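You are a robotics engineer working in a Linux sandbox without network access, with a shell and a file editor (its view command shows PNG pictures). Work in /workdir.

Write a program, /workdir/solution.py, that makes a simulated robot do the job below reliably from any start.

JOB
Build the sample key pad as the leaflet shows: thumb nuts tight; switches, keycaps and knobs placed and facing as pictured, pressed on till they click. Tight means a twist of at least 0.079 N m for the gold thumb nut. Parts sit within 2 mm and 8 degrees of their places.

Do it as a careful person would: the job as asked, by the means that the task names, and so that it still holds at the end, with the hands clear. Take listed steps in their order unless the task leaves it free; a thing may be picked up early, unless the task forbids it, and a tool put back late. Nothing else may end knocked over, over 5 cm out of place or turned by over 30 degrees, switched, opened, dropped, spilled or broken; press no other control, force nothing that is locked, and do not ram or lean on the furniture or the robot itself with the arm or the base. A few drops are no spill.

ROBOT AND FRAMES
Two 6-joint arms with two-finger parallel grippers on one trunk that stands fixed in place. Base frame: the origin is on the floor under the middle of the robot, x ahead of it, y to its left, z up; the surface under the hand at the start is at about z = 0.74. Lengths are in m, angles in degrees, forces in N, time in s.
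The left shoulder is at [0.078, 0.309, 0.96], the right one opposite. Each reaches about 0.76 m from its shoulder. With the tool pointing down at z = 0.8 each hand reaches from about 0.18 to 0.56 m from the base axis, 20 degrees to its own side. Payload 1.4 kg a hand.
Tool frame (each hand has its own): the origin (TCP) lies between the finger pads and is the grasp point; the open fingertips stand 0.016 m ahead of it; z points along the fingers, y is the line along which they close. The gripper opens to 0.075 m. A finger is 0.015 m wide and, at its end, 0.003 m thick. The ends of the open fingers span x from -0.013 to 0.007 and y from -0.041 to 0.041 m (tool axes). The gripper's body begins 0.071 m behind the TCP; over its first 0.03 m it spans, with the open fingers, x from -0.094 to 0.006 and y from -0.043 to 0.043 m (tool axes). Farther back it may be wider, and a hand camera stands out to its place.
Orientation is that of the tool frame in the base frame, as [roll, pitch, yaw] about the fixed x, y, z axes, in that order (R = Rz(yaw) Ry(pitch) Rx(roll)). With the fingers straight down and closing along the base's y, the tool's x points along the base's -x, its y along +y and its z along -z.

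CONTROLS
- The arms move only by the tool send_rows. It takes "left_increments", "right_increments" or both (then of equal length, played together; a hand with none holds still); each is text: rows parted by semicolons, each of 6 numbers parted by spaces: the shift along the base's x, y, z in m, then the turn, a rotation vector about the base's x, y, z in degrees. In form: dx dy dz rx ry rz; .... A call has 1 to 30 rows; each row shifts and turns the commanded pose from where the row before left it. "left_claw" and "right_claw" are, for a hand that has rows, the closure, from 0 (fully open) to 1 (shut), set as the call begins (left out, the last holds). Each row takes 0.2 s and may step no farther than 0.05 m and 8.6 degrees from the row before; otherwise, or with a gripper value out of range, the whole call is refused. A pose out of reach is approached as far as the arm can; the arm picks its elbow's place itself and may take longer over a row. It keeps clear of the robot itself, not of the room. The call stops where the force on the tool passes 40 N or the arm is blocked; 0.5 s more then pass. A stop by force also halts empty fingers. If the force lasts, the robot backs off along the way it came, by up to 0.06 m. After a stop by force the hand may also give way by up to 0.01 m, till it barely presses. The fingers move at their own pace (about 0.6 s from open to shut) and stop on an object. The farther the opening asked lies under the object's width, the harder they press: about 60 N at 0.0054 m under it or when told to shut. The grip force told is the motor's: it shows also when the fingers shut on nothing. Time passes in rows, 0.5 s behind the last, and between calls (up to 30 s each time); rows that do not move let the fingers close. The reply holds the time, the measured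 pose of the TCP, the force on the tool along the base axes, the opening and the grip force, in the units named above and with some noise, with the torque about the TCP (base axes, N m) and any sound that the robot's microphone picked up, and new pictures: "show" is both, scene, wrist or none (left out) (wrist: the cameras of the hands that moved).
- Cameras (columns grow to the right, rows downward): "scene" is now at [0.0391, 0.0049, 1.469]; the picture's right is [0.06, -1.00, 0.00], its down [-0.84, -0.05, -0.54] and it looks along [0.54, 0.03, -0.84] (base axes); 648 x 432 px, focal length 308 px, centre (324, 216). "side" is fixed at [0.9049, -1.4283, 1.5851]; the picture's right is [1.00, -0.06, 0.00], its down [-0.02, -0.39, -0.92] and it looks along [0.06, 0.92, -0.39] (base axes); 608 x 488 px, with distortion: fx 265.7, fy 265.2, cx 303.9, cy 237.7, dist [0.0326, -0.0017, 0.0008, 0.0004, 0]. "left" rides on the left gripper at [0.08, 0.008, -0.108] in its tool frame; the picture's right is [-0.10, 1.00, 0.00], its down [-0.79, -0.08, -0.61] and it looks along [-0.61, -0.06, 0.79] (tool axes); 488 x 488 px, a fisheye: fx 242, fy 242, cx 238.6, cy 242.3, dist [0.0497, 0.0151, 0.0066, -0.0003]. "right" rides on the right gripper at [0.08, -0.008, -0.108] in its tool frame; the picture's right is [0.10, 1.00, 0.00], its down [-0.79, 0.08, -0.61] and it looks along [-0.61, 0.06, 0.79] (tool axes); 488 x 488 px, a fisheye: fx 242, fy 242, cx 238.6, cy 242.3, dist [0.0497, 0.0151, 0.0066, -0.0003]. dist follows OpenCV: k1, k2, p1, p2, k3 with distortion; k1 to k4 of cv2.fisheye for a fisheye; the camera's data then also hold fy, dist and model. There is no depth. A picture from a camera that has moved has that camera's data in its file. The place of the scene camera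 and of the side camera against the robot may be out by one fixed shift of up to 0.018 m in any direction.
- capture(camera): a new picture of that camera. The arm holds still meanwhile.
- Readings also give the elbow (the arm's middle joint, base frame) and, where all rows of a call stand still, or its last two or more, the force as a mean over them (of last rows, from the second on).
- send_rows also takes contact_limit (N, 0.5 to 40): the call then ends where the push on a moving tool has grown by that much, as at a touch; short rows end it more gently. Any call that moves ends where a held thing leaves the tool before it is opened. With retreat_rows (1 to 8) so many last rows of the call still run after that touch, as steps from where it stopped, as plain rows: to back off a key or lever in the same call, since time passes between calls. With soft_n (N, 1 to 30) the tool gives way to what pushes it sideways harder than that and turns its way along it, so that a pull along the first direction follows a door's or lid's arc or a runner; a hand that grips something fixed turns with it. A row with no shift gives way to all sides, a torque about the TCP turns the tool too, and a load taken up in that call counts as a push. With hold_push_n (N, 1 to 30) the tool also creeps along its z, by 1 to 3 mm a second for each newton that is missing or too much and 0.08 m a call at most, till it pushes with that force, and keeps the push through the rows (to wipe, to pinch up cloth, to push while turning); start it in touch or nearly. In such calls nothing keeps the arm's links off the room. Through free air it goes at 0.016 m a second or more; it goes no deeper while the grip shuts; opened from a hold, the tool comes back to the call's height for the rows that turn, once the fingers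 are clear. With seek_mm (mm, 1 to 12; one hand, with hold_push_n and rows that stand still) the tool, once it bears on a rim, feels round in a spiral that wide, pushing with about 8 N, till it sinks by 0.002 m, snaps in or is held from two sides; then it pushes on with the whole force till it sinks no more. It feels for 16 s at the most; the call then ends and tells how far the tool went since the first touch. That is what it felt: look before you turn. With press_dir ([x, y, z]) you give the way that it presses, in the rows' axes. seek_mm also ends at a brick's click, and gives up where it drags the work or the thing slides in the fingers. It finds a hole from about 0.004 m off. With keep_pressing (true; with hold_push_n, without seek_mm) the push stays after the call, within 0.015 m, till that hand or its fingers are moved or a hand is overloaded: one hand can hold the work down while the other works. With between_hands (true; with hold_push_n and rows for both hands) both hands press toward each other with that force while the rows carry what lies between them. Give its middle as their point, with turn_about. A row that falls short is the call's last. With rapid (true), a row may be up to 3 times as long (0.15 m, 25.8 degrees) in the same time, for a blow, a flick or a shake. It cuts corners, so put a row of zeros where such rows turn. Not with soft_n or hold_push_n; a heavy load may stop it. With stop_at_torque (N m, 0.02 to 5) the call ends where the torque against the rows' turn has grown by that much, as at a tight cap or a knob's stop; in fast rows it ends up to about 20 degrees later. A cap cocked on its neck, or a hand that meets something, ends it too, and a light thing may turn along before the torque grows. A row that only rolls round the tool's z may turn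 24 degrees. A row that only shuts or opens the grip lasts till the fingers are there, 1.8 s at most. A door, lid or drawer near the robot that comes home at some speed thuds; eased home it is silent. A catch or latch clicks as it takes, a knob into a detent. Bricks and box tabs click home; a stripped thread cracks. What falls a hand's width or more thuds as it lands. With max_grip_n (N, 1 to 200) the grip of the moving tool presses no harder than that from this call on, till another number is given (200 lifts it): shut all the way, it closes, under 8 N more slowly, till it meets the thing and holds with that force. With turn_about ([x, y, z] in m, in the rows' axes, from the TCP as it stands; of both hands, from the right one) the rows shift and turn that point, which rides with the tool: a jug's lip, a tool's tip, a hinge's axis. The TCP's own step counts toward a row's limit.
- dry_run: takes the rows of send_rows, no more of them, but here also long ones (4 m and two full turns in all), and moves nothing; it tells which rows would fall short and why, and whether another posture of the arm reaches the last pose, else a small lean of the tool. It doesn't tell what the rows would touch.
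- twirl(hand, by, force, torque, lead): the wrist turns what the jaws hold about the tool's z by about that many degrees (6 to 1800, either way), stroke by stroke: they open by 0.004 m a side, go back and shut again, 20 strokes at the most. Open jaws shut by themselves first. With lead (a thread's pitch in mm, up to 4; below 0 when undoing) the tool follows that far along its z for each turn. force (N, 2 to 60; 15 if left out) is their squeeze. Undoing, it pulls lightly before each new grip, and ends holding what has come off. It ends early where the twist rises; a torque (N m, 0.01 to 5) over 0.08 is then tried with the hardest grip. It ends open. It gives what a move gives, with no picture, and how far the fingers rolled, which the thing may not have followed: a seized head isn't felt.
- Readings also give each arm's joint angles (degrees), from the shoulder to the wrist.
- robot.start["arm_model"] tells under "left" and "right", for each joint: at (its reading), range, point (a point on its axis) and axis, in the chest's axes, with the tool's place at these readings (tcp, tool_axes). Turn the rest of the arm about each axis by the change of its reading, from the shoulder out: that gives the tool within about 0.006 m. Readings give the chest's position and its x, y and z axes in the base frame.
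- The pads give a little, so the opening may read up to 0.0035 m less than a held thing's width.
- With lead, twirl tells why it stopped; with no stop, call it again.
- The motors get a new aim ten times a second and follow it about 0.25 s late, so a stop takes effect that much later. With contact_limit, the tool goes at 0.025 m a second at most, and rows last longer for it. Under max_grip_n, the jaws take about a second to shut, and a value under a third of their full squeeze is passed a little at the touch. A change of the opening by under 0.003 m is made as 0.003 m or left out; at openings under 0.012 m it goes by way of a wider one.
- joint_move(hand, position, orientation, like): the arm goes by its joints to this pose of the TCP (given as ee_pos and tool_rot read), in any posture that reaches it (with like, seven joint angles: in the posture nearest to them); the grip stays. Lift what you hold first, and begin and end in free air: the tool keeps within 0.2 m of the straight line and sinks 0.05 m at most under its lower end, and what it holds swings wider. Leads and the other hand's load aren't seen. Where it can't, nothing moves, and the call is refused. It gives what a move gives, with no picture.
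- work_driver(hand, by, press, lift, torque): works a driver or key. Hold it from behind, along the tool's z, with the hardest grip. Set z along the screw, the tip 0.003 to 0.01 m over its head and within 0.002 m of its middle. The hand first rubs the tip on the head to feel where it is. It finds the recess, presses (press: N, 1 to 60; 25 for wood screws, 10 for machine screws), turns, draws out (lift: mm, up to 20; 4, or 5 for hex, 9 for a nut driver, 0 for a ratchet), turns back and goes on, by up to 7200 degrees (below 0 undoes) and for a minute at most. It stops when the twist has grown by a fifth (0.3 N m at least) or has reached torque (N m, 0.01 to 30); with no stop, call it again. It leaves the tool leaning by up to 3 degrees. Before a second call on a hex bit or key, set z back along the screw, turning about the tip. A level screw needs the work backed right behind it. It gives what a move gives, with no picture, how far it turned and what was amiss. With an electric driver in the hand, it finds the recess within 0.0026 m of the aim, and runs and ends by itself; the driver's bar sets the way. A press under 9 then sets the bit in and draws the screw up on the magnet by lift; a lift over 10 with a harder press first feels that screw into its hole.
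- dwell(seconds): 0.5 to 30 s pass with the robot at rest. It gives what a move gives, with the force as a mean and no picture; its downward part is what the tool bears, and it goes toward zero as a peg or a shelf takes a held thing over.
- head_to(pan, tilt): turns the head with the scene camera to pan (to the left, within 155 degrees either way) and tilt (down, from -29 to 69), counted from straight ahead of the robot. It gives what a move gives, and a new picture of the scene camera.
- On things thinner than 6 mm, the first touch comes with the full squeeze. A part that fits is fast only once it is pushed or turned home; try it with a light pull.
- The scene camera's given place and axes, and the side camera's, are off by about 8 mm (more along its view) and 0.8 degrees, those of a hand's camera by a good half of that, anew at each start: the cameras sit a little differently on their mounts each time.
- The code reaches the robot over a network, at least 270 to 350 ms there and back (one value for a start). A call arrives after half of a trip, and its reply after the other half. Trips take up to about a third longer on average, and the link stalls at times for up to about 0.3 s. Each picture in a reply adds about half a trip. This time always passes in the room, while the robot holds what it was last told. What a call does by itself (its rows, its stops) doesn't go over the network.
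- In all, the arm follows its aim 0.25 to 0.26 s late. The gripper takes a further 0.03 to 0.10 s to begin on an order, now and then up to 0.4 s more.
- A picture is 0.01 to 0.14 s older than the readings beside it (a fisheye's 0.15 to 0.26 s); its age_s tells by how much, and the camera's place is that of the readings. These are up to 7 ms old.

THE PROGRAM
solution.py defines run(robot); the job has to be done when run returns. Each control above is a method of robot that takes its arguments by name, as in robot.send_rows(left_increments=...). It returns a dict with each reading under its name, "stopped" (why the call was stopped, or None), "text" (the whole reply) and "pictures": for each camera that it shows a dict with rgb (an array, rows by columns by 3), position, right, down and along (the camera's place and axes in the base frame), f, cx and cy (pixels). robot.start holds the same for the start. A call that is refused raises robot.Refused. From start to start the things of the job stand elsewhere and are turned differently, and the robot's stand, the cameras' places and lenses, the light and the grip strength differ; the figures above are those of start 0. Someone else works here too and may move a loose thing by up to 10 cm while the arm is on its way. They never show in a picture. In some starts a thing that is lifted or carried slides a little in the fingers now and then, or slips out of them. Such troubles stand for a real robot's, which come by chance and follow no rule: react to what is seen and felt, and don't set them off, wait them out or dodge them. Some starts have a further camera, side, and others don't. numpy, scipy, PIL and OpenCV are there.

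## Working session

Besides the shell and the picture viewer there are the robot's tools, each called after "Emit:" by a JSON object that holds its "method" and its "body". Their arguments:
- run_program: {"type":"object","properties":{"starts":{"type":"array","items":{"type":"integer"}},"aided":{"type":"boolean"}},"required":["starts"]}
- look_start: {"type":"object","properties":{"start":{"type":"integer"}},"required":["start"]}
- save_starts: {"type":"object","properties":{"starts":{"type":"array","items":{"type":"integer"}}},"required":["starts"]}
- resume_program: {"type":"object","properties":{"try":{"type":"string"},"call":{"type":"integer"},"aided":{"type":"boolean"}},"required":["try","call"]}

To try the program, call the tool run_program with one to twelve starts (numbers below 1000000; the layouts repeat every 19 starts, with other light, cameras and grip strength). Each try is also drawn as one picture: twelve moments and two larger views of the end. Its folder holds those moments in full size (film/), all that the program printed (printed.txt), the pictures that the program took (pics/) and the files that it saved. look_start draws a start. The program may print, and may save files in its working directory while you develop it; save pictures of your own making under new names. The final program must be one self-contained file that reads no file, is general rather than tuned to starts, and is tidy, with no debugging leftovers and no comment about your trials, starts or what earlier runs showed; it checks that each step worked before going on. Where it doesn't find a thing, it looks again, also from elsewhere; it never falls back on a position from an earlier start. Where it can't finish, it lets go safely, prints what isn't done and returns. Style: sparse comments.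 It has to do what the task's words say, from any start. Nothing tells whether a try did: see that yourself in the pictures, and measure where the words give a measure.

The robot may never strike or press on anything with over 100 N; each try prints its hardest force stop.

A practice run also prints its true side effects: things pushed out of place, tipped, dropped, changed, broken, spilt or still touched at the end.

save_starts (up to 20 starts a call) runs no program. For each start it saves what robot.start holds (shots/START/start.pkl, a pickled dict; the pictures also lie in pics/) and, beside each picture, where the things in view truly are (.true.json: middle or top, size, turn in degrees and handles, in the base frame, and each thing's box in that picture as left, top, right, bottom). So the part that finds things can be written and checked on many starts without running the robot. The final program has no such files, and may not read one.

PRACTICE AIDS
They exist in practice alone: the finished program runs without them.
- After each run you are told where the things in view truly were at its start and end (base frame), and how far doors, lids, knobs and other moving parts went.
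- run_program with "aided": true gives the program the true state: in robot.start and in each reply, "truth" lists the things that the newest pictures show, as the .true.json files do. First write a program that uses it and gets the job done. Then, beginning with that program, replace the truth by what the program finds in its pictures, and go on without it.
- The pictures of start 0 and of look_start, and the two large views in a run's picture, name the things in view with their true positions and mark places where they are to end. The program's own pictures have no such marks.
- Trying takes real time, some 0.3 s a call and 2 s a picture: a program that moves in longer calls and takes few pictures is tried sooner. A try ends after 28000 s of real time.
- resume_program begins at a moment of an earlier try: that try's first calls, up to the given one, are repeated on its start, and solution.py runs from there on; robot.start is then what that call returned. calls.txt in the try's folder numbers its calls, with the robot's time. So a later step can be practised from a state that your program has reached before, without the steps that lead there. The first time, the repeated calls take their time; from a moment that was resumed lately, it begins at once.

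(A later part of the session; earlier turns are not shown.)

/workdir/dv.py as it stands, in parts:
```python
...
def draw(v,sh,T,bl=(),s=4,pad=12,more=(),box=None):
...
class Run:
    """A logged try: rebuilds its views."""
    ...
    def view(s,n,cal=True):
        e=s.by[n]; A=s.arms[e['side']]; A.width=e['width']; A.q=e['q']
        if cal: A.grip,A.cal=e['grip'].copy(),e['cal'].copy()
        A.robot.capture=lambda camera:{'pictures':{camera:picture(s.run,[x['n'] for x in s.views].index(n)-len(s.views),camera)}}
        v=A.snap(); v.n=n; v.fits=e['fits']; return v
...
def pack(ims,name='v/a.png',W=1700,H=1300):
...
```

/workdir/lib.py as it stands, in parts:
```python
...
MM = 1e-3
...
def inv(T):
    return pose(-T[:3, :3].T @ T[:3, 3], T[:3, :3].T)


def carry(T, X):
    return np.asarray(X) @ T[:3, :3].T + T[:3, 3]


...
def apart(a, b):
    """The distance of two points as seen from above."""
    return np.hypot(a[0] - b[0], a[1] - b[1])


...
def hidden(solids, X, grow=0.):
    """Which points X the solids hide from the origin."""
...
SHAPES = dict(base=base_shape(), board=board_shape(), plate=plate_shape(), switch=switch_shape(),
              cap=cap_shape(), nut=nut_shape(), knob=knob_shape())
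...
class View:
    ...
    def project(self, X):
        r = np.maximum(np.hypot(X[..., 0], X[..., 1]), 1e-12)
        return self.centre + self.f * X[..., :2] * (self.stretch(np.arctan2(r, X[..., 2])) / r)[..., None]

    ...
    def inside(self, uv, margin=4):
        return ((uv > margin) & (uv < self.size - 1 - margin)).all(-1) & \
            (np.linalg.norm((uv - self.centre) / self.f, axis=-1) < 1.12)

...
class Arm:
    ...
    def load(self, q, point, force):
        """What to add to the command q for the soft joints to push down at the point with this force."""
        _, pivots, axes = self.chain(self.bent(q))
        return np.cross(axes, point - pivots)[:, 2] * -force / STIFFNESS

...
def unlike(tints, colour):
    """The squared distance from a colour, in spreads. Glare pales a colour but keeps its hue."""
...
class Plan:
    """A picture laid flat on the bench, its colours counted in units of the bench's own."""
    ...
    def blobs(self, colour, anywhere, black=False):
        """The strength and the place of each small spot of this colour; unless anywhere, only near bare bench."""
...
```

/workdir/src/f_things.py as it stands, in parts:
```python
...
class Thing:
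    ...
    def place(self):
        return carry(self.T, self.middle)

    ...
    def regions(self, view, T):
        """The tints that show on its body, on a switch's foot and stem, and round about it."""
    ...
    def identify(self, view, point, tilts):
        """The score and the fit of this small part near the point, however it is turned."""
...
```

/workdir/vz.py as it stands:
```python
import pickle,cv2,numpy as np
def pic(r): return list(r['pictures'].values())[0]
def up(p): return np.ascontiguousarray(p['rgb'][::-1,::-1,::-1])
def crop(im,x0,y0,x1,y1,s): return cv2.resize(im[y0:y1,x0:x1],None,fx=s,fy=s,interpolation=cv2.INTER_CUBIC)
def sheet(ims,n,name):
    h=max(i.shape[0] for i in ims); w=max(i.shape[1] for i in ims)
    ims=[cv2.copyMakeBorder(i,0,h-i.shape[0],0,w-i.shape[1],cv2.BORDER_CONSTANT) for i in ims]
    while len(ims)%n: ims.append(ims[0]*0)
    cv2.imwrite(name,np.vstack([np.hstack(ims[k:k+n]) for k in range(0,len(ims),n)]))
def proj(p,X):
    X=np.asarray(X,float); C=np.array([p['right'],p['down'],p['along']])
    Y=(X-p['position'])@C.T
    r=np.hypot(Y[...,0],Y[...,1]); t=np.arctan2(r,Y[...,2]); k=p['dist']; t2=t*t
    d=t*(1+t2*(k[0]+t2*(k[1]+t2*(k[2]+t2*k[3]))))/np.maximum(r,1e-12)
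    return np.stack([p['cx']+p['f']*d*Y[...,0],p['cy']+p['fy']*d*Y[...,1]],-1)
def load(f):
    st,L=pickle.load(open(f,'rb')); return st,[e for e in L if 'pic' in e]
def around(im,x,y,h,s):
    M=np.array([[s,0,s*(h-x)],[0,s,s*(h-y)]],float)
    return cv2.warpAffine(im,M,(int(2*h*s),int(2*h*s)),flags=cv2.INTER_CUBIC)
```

```bash
cd /workdir; cp final_059.py solution.py; cp -r src src_067
export OMP_NUM_THREADS=1 OPENBLAS_NUM_THREADS=1; grep -E "STEP|STUCK|SEARCH|found|bearings|checkpoint 09" runs/067_start261/dev.txt | cut -c1-170 | head -60; grep -E "plan gold|put gold|STUCK" runs/067_start254/dev.txt | cut -c1-170; sed -n 174,203p src/f_things.py
```

```text
[37 64s] bearings left [-0.01 -0.77  1.26  2.07 -0.06  2.99] missing ['base', 'white cap', 'silver knob', 'silver knob'] sightings 37
[37 64s] === STEP base None 0
[37 64s]   SEARCH base
[90 173s]   STUCK cannot find the base
[90 173s] === STEP base None 0
[90 173s]   SEARCH base
[141 250s]   STUCK cannot find the base
[141 250s] === STEP base None 0
[141 250s]   SEARCH base
[190 323s]   STUCK cannot find the base
[219 376s] bearings right [ 1.13 -0.27  1.63 -2.27 -1.94 -1.56] missing [] sightings 68
[219 376s] === STEP base None 0
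[230 406s]   STUCK something is in the way of the green cap
[238 419s] === STEP base None 0
[266 484s] === STEP board None 0
[289 534s] === STEP plate None 0
[310 572s] === STEP nut gold -85
[358 712s] === STEP nut gold 85
[412 868s] === STEP switch red -58.0
[418 880s]   SEARCH red switch
[450 970s]   found red switch [ 0.57 -0.01  0.75] tilt 0 [([0.579, -0.022, 0.748], -161.0, 0)]
[493 1050s] === STEP switch brown -38.95
[520 1110s] === STEP switch blue -19.9
[543 1153s] === STEP switch yellow -0.8499999999999943
[565 1202s] checkpoint 09
[565 1202s] === STEP cap white -58.0
[575 1221s]   SEARCH white cap
[725 1813s]   found white cap [ 0.55 -0.27  0.75] tilt 153 [([0.429, 0.203, 0.745], -143.0, 0)]
[731 1822s]   SEARCH white cap
[871 2391s]   STUCK cannot find the white cap
[871 2391s] === STEP cap white -58.0
[871 2391s]   SEARCH white cap
[985 2827s]   found white cap [ 0.55 -0.27  0.75] tilt 171 [([0.429, 0.203, 0.745], -143.0, 0)]
[991 2836s]   SEARCH white cap
[1118 3320s]   STUCK cannot find the white cap
[1118 3320s] === STEP cap white -58.0
[1118 3320s]   SEARCH white cap
[1237 3780s]   found white cap [0.67 0.38 0.75] tilt 127 [([0.429, 0.203, 0.745], -143.0, 0)]
[1242 3788s]   SEARCH white cap
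[1348 4244s]   found white cap [0.67 0.38 0.75] tilt 128 [([0.429, 0.203, 0.745], -143.0, 0)]
[1353 4255s]   SEARCH white cap
[1474 4757s]   found white cap [ 0.55 -0.27  0.75] tilt 153 [([0.429, 0.203, 0.745], -143.0, 0)]
[1480 4767s]   SEARCH white cap
[1597 5215s]   found white cap [0.68 0.38 0.75] tilt 128 [([0.429, 0.203, 0.745], -143.0, 0)]
[1602 5223s]   SEARCH white cap
[1742 5773s]   STUCK cannot find the white cap
[1742 5773s] === STEP cap white -58.0
[1742 5773s]   SEARCH white cap
[1898 6351s]   STUCK cannot find the white cap
[1898 6351s] === STEP cap white -58.0
[1898 6351s]   SEARCH white cap
[2044 6906s]   STUCK cannot find the white cap
[2044 6906s] === STEP cap white -58.0
[2044 6906s]   SEARCH white cap
[2189 7440s]   STUCK cannot find the white cap
[2189 7440s] === STEP cap white -58.0
[2189 7440s]   SEARCH white cap
[2301 7849s]   found white cap [0.69 0.38 0.75] tilt 130 [([0.429, 0.203, 0.745], -143.0, 0)]
[2306 7861s]   SEARCH white cap
[2467 8453s]   found white cap [ 0.55 -0.28  0.75] tilt 85 [([0.429, 0.203, 0.745], -143.0, 0)]
[148 295s] plan gold nut tilt 0 right at [645. -14. 757.] swing 5 tilt 42 clash 0 via right at [ 475. -115.  757.] swing 5 tilt 42
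[155 311s] plan gold nut tilt 176 right at [638. -17. 755.] swing 18 tilt 49 clash 0 via right at [ 492. -127.  757.] swing -83 tilt 32
[167 335s]   STUCK the right arm was stopped on its way
[173 342s] plan gold nut tilt 0 right at [568. -53. 758.] swing -26 tilt 29 clash 0 via right at [ 476. -112.  758.] swing -24 tilt 29
[187 365s]   put gold nut [ 0.1  0.7 -0.1  0.1  0.1 -0.2]
[187 365s] plan gold nut tilt 0 right at [ 482. -111.  757.] swing -24 tilt 0 clash 0 direct
[233 498s] plan gold nut tilt 0 right at [ 586. -209.  757.] swing 113 tilt 0 clash 0 direct
        fit.T = fit.T @ pose(R=rz(90 * np.argmax(match) * (tilt <= LEANING)))
        return score + .8 * (np.nan_to_num(max(match)) - .8)

    def identify(self, view, point, tilts):
        """The score and the fit of this small part near the point, however it is turned."""
        fits, eye = [], inv(view.eye)
        point = self.centred(view, point) if any(tilts) else point
        for tilt in tilts:
            sigma = spread(3, 8) if tilt else spread(3, .3, 8, 1.5)
            for yaw in range(0, 360, 20) if tilt % 180 else range(0, self.spec.period, 23):
                T = eye @ self.lying(point, rz(yaw) @ ry(tilt))
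                fit = view.locate(self.shape, T, sigma, view.hand, 1 if tilt else 2)
                if (tilt_of(view.eye @ fit.T) > LEANING) == bool(tilt) or not fits:
                    fits.append((self.judge(view, fit), fit))
        return max(fits, key=lambda f: f[0])

    def grips(self, T):
        """The tool poses, in its own frame, in which to grip it when it lies at T; each with a cost."""
        tipped = not self.long and tilt_of(T) > LEANING
        middle, level = self.middle if self.long else .0075 * UP, np.eye(4)
        if tipped:
            place = carry(T, self.middle)
            middle = (place - carry(T, self.corners).min(0)) * UP
            level = inv(T) @ pose(place - middle, rz(yaw_of(T @ pose(R=rz(90))) - 90))
        spots, wide = GRIP_SPOTS.get(self.kind, [0]), self.spec.width > 20
        for x, heading, pitch, roll in product(spots, range(0, 360, 180 if tipped else self.spec.period),
                                               (0, 15, 30, 42, 49, 53, -15, -30), (0, -7, 7) if wide else [0]):
            for twist in (0, -15, 15, -30, 30) if self.kind in ('switch', 'cap') and pitch > 40 and not tipped else [0]:
                R = facing(heading + twist, pitch, roll)
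                low = (self.spec.tips if self.long or not (pitch or tipped) else .8) * MM
```

```bash
cd /workdir; export OMP_NUM_THREADS=1 OPENBLAS_NUM_THREADS=1; sed -n '/^\[565 /,/^\[576 /p' runs/067_start261/dev.txt | cut -c1-190 | head; cat > u3.py <<'E'
from dv import *
R=Run('067_start261')
class U(pickle.Unpickler):
    def persistent_load(s,k):
        import lib
        return None if k=='robot' else SHAPES[k[6:]] if k.startswith('shape:') else getattr(lib,k[6:],None) or type(k[6:],(),{})
n,J=U(open('runs/067_start261/ck_09.pkl','rb')).load()
ims=[]
for t in J.small:
    if t.colour in('white','silver','grey') and t.T is not None:
        print(t.name,t.place.round(3))
        k=0
        for e in R.views:
            if e['side']!='left' or not (560<e['n']<640 or e['n']<38): continue
            v=R.view(e['n']); X=carry(inv(v.eye),t.place)
            if np.linalg.norm(X)>.3 or not v.inside(v.project(X),25) or hidden(v.hand,X[None])[0] or e['n']%2 and not 568<e['n']<576: continue
            s,f=t.identify(v,t.foot,[0]); r=t.regions(v,f.T)
            print('  ',e['n'],'d %.2f s %.2f q %.2f'%(np.linalg.norm(X),s,f.quality),r and (len(r[0]),np.median(r[0],0).round(2) if len(r[0]) else '','unlike %.2f'%(unlike(r[0],t.colour)>10).mean()),
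                  'blob',[round(float(b),2) for b,p in Plan(v,7*MM).blobs(t.colour,False) if apart(p,t.place)<.015])
            uv=v.project(X); ims.append(draw(v,t.shape,f.T,v.hand,s=3,box=np.r_[uv-28,uv+28])); k+=1
            if k>6: break
pack(ims,W=1200)
E
timeout 500 python3 u3.py 2>&1 | tail -40
```

```text
[565 1202s] checkpoint 09
[565 1202s] === STEP cap white -58.0
[565 1202s] plan white cap tilt 0 left at [419. 211. 757.] swing -36 tilt 0 clash 0 via left at [448. 154. 757.] swing 110 tilt 0
[570 1206s]   confirm white cap True pics 4 q 0.76 moved [ -1.8   0.8  10.4 172.1  -2.2  -0.8]
[570 1206s] plan white cap tilt 172 left at [426. 219. 757.] swing 50 tilt 30 clash 0 via left at [354. 233. 760.] swing 65 tilt 47
[575 1221s]   confirm white cap False pics 4 q 0.44 moved [   0.6    0.3   -1.9  -46.6   11.3 -170.8]
[575 1221s]   SEARCH white cap
[725 1813s]   found white cap [ 0.55 -0.27  0.75] tilt 153 [([0.429, 0.203, 0.745], -143.0, 0)]
[725 1813s] plan white cap tilt 153 right at [ 545. -269.  757.] swing -2 tilt 29 clash 13 via right at [ 449. -152.  756.] swing -21 tilt 3
[731 1822s]   confirm white cap False pics 4 q 0.57 moved [0. 0. 0. 0. 0. 0.]
white cap [0.42 0.21 0.75]
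   18 d 0.28 s -0.45 q 0.19 (245, array([-0.16, -0.  ,  0.  ], dtype=float32), 'unlike 0.74') blob []
   22 d 0.28 s 0.01 q 0.40 (241, array([0.07, 0.  , 0.  ], dtype=float32), 'unlike 0.88') blob []
   34 d 0.23 s 0.23 q 0.47 (246, array([0.05, 0.02, 0.02], dtype=float32), 'unlike 0.49') blob []
   36 d 0.28 s 0.30 q 0.50 (236, array([-0.14,  0.05, -0.  ], dtype=float32), 'unlike 0.48') blob [0.53]
   568 d 0.16 s 0.45 q 0.53 (240, array([-0.  ,  0.03,  0.01], dtype=float32), 'unlike 0.48') blob [0.41]
   569 d 0.16 s 0.36 q 0.49 (241, array([-0.  ,  0.01,  0.01], dtype=float32), 'unlike 0.57') blob [0.37]
   570 d 0.16 s 0.37 q 0.49 (240, array([-0.02,  0.01,  0.01], dtype=float32), 'unlike 0.54') blob [0.39]
grey cap [0.49 0.09 0.74]
   10 d 0.28 s 0.80 q 0.78 (236, array([-0.23,  0.08,  0.09], dtype=float32), 'unlike 0.14') blob [0.59]
   12 d 0.26 s -0.41 q 0.29 (240, array([-0.19,  0.01,  0.02], dtype=float32), 'unlike 0.50') blob []
   16 d 0.29 s -0.65 q 0.21 (242, array([-0.1,  0. ,  0. ], dtype=float32), 'unlike 0.78') blob []
   24 d 0.28 s 0.55 q 0.69 (244, array([-0.16,  0.06,  0.08], dtype=float32), 'unlike 0.27') blob [0.53]
   572 d 0.23 s 0.58 q 0.64 (242, array([-0.32,  0.07,  0.08], dtype=float32), 'unlike 0.24') blob [0.61]
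   573 d 0.23 s 0.78 q 0.73 (242, array([-0.32,  0.09,  0.09], dtype=float32), 'unlike 0.12') blob [0.63]
   574 d 0.23 s 0.76 q 0.71 (244, array([-0.32,  0.08,  0.09], dtype=float32), 'unlike 0.12') blob [0.63]
silver knob [ 0.57 -0.04  0.75]
silver knob [0.48 0.29 0.75]
   6 d 0.27 s -0.60 q 0.09 (244, array([-0.13, -0.  ,  0.01], dtype=float32), 'unlike 0.71') blob [0.36]
   22 d 0.25 s 0.21 q 0.67 (187, array([0.09, 0.  , 0.  ], dtype=float32), 'unlike 0.98') blob []
   28 d 0.25 s 0.54 q 0.65 (262, array([-0.03,  0.03,  0.02], dtype=float32), 'unlike 0.48') blob [0.63]
   30 d 0.24 s -0.55 q 0.23 (256, array([-0.28,  0.15, -0.24], dtype=float32), 'unlike 0.87') blob []
   34 d 0.26 s -0.28 q 0.47 (242, array([-0.42,  0.3 , -0.26], dtype=float32), 'unlike 0.81') blob []
   568 d 0.17 s 0.49 q 0.61 (253, array([0.12, 0.  , 0.  ], dtype=float32), 'unlike 0.51') blob [0.55]
   569 d 0.17 s 0.46 q 0.58 (253, array([0.06, 0.  , 0.  ], dtype=float32), 'unlike 0.53') blob [0.53]
```

```bash
cd /workdir; ls; cmp solution.py final_059.py && echo same; wc -l src/*.py solution.py; diff -r src_059 src
```

```text
__pycache__
a1.py
a2.py
a3.py
a4.py
a5.py
an1.py
an10.py
an11.py
an12.py
an2.py
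an3.py
an4.py
an5.py
an6.py
an7.py
an8.py
an9.py
build.sh
dev.py
ds.py
dv.py
e.py
e1.py
e2.py
e3.py
e4.py
e5.py
ed.py
ex.py
exp
exp_head.py
f.sh
final_055.py
final_059.py
fit_base.pkl
fit_board.pkl
fit_plate.pkl
fitdims.py
ft.py
g1.py
geo.py
kin.py
lay.py
lib.py
lib.sh
lib_old.py
lib_prev.py
mk.sh
mkset.py
mod0.py
o1
o1.txt
o2
o2.txt
odd.py
pics
pk.py
q1.py
q2.py
q3.py
q4.py
q5.py
q6.py
qs.py
runs
set.pkl
shots
sm.py
small.pkl
solution.py
src
src_043
src_046
src_051
src_054
src_055
src_057
src_058pre
src_059
src_067
src_old
st.py
start0
t1.py
t10.py
t2.py
t3.py
t4.py
t5.py
t6.py
t7.py
t8.py
t9.py
tab.py
tm.py
tw.py
u1.py
u2.py
u3.py
v
vz.py
same
    91 src/a_geo.py
   180 src/b_shapes.py
   179 src/c_view.py
   301 src/d_arm.py
    60 src/e_world.py
   139 src/f_plan.py
   218 src/f_things.py
   314 src/g_bench.py
   230 src/h_hands.py
   393 src/i_job.py
     9 src/z_run.py
  2093 solution.py
  4207 total
diff -r src_059/c_view.py src/c_view.py
46a47,57
> def unclipped(rgb):
>     """An overexposed picture dimmed, with the bench's colour carried on into what is cut off; any other as it is."""
>     near, cut = rgb[20:260, 60:430].reshape(-1, 3), rgb >= 250
>     bench = near[(near.argmax(1) == 1) & (near[:, 1] > 190) & (near[:, 1] < 250)]
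>     if (near[:, 1] >= 250).mean() < .12 or len(bench) < 300:
>         return np.ascontiguousarray(rgb)
>     hue = np.median(bench / bench[:, 1:2], 0)
>     level = np.where(cut, 255 / hue.min(), rgb / hue).min(2, keepdims=True)
>     return (np.maximum(rgb, cut * level * hue) * hue.min() ** 2).astype(np.uint8)
> 
> 
51c62
<         rgb = np.ascontiguousarray(picture['rgb'])
---
>         rgb = unclipped(picture['rgb'])
diff -r src_059/f_things.py src/f_things.py
69c69
<         self.floor, self.missed, self.decoys = TABLE, [], []
---
>         self.floor, self.missed, self.decoys, self.stops = TABLE, [], [], []
diff -r src_059/g_bench.py src/g_bench.py
7c7
< GOOD = .62
---
> GOOD, FAIR = .62, .5
105c105
<             fits = [f for f in fits if f.quality > (GOOD if len(kinds) == 1 else .5)
---
>             fits = [f for f in fits if f.quality > (GOOD if len(kinds) == 1 else FAIR)
112c112,115
<         """Look for these small parts at the spots of their colours, nearest first."""
---
>         """Look for these small parts at the spots of their colours, nearest first.
> 
>         In a thorough search, a part that was taken to lie at a spot yields it to a better match.
>         """
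128c131,133
<             others = fixed + [t.place for t in self.small + things if t.T is not None]
---
>             known = [t for t in self.small + things if t.T is not None]
>             rivals = [t for t in known if least == FAIR and t.colour != colour and apart(t.place, point) < .012]
>             others = fixed + [t.place for t in known if t not in rivals]
135c140,141
<             if score > least and all(apart(p, carry(T, thing.middle)) > .012 for p in others):
---
>             if score > least and all(apart(p, carry(T, thing.middle)) > .012 for p in others) and \
>                     all(score > t.identify(view, t.foot, (0, *TILTS) if t.tipped else [0])[0] + .05 for t in rivals):
136a143,144
>                 for rival in rivals:
>                     rival.T = None
220c228
<         for least, tipped in product((GOOD, .5)[:1 + thorough], (False, True)):
---
>         for least, tipped in product((GOOD, FAIR)[:1 + thorough], (False, True)):
diff -r src_059/h_hands.py src/h_hands.py
57c57
<         """Free places on the bench for the thing with this tilt, turned every way."""
---
>         """Free places on the bench for the thing with this tilt, turned every way; not always the same ones."""
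58a59
>         used = sum(apart(SPOTS.T, p) < .03 for p in thing.stops[:-1])
62c63
<             merits = np.minimum(free, .03) - .12 * np.linalg.norm(SPOTS - ANCHORS[:, None], axis=2)
---
>             merits = np.minimum(free, .03) - .12 * np.linalg.norm(SPOTS - ANCHORS[:, None], axis=2) - .01 * used
120a122
>                 thing.stops.append(landing[:3, 3])
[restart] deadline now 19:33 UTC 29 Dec
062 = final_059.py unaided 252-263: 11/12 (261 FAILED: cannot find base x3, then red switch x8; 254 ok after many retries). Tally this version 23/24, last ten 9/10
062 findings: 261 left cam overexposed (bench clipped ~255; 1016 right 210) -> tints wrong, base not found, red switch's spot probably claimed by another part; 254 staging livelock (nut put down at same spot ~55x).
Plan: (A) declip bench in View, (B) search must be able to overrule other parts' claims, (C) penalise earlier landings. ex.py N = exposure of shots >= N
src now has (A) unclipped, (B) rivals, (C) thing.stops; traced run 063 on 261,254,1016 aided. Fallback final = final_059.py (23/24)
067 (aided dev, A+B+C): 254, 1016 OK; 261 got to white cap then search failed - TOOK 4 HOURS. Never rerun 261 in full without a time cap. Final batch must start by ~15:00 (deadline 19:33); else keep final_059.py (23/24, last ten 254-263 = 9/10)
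```

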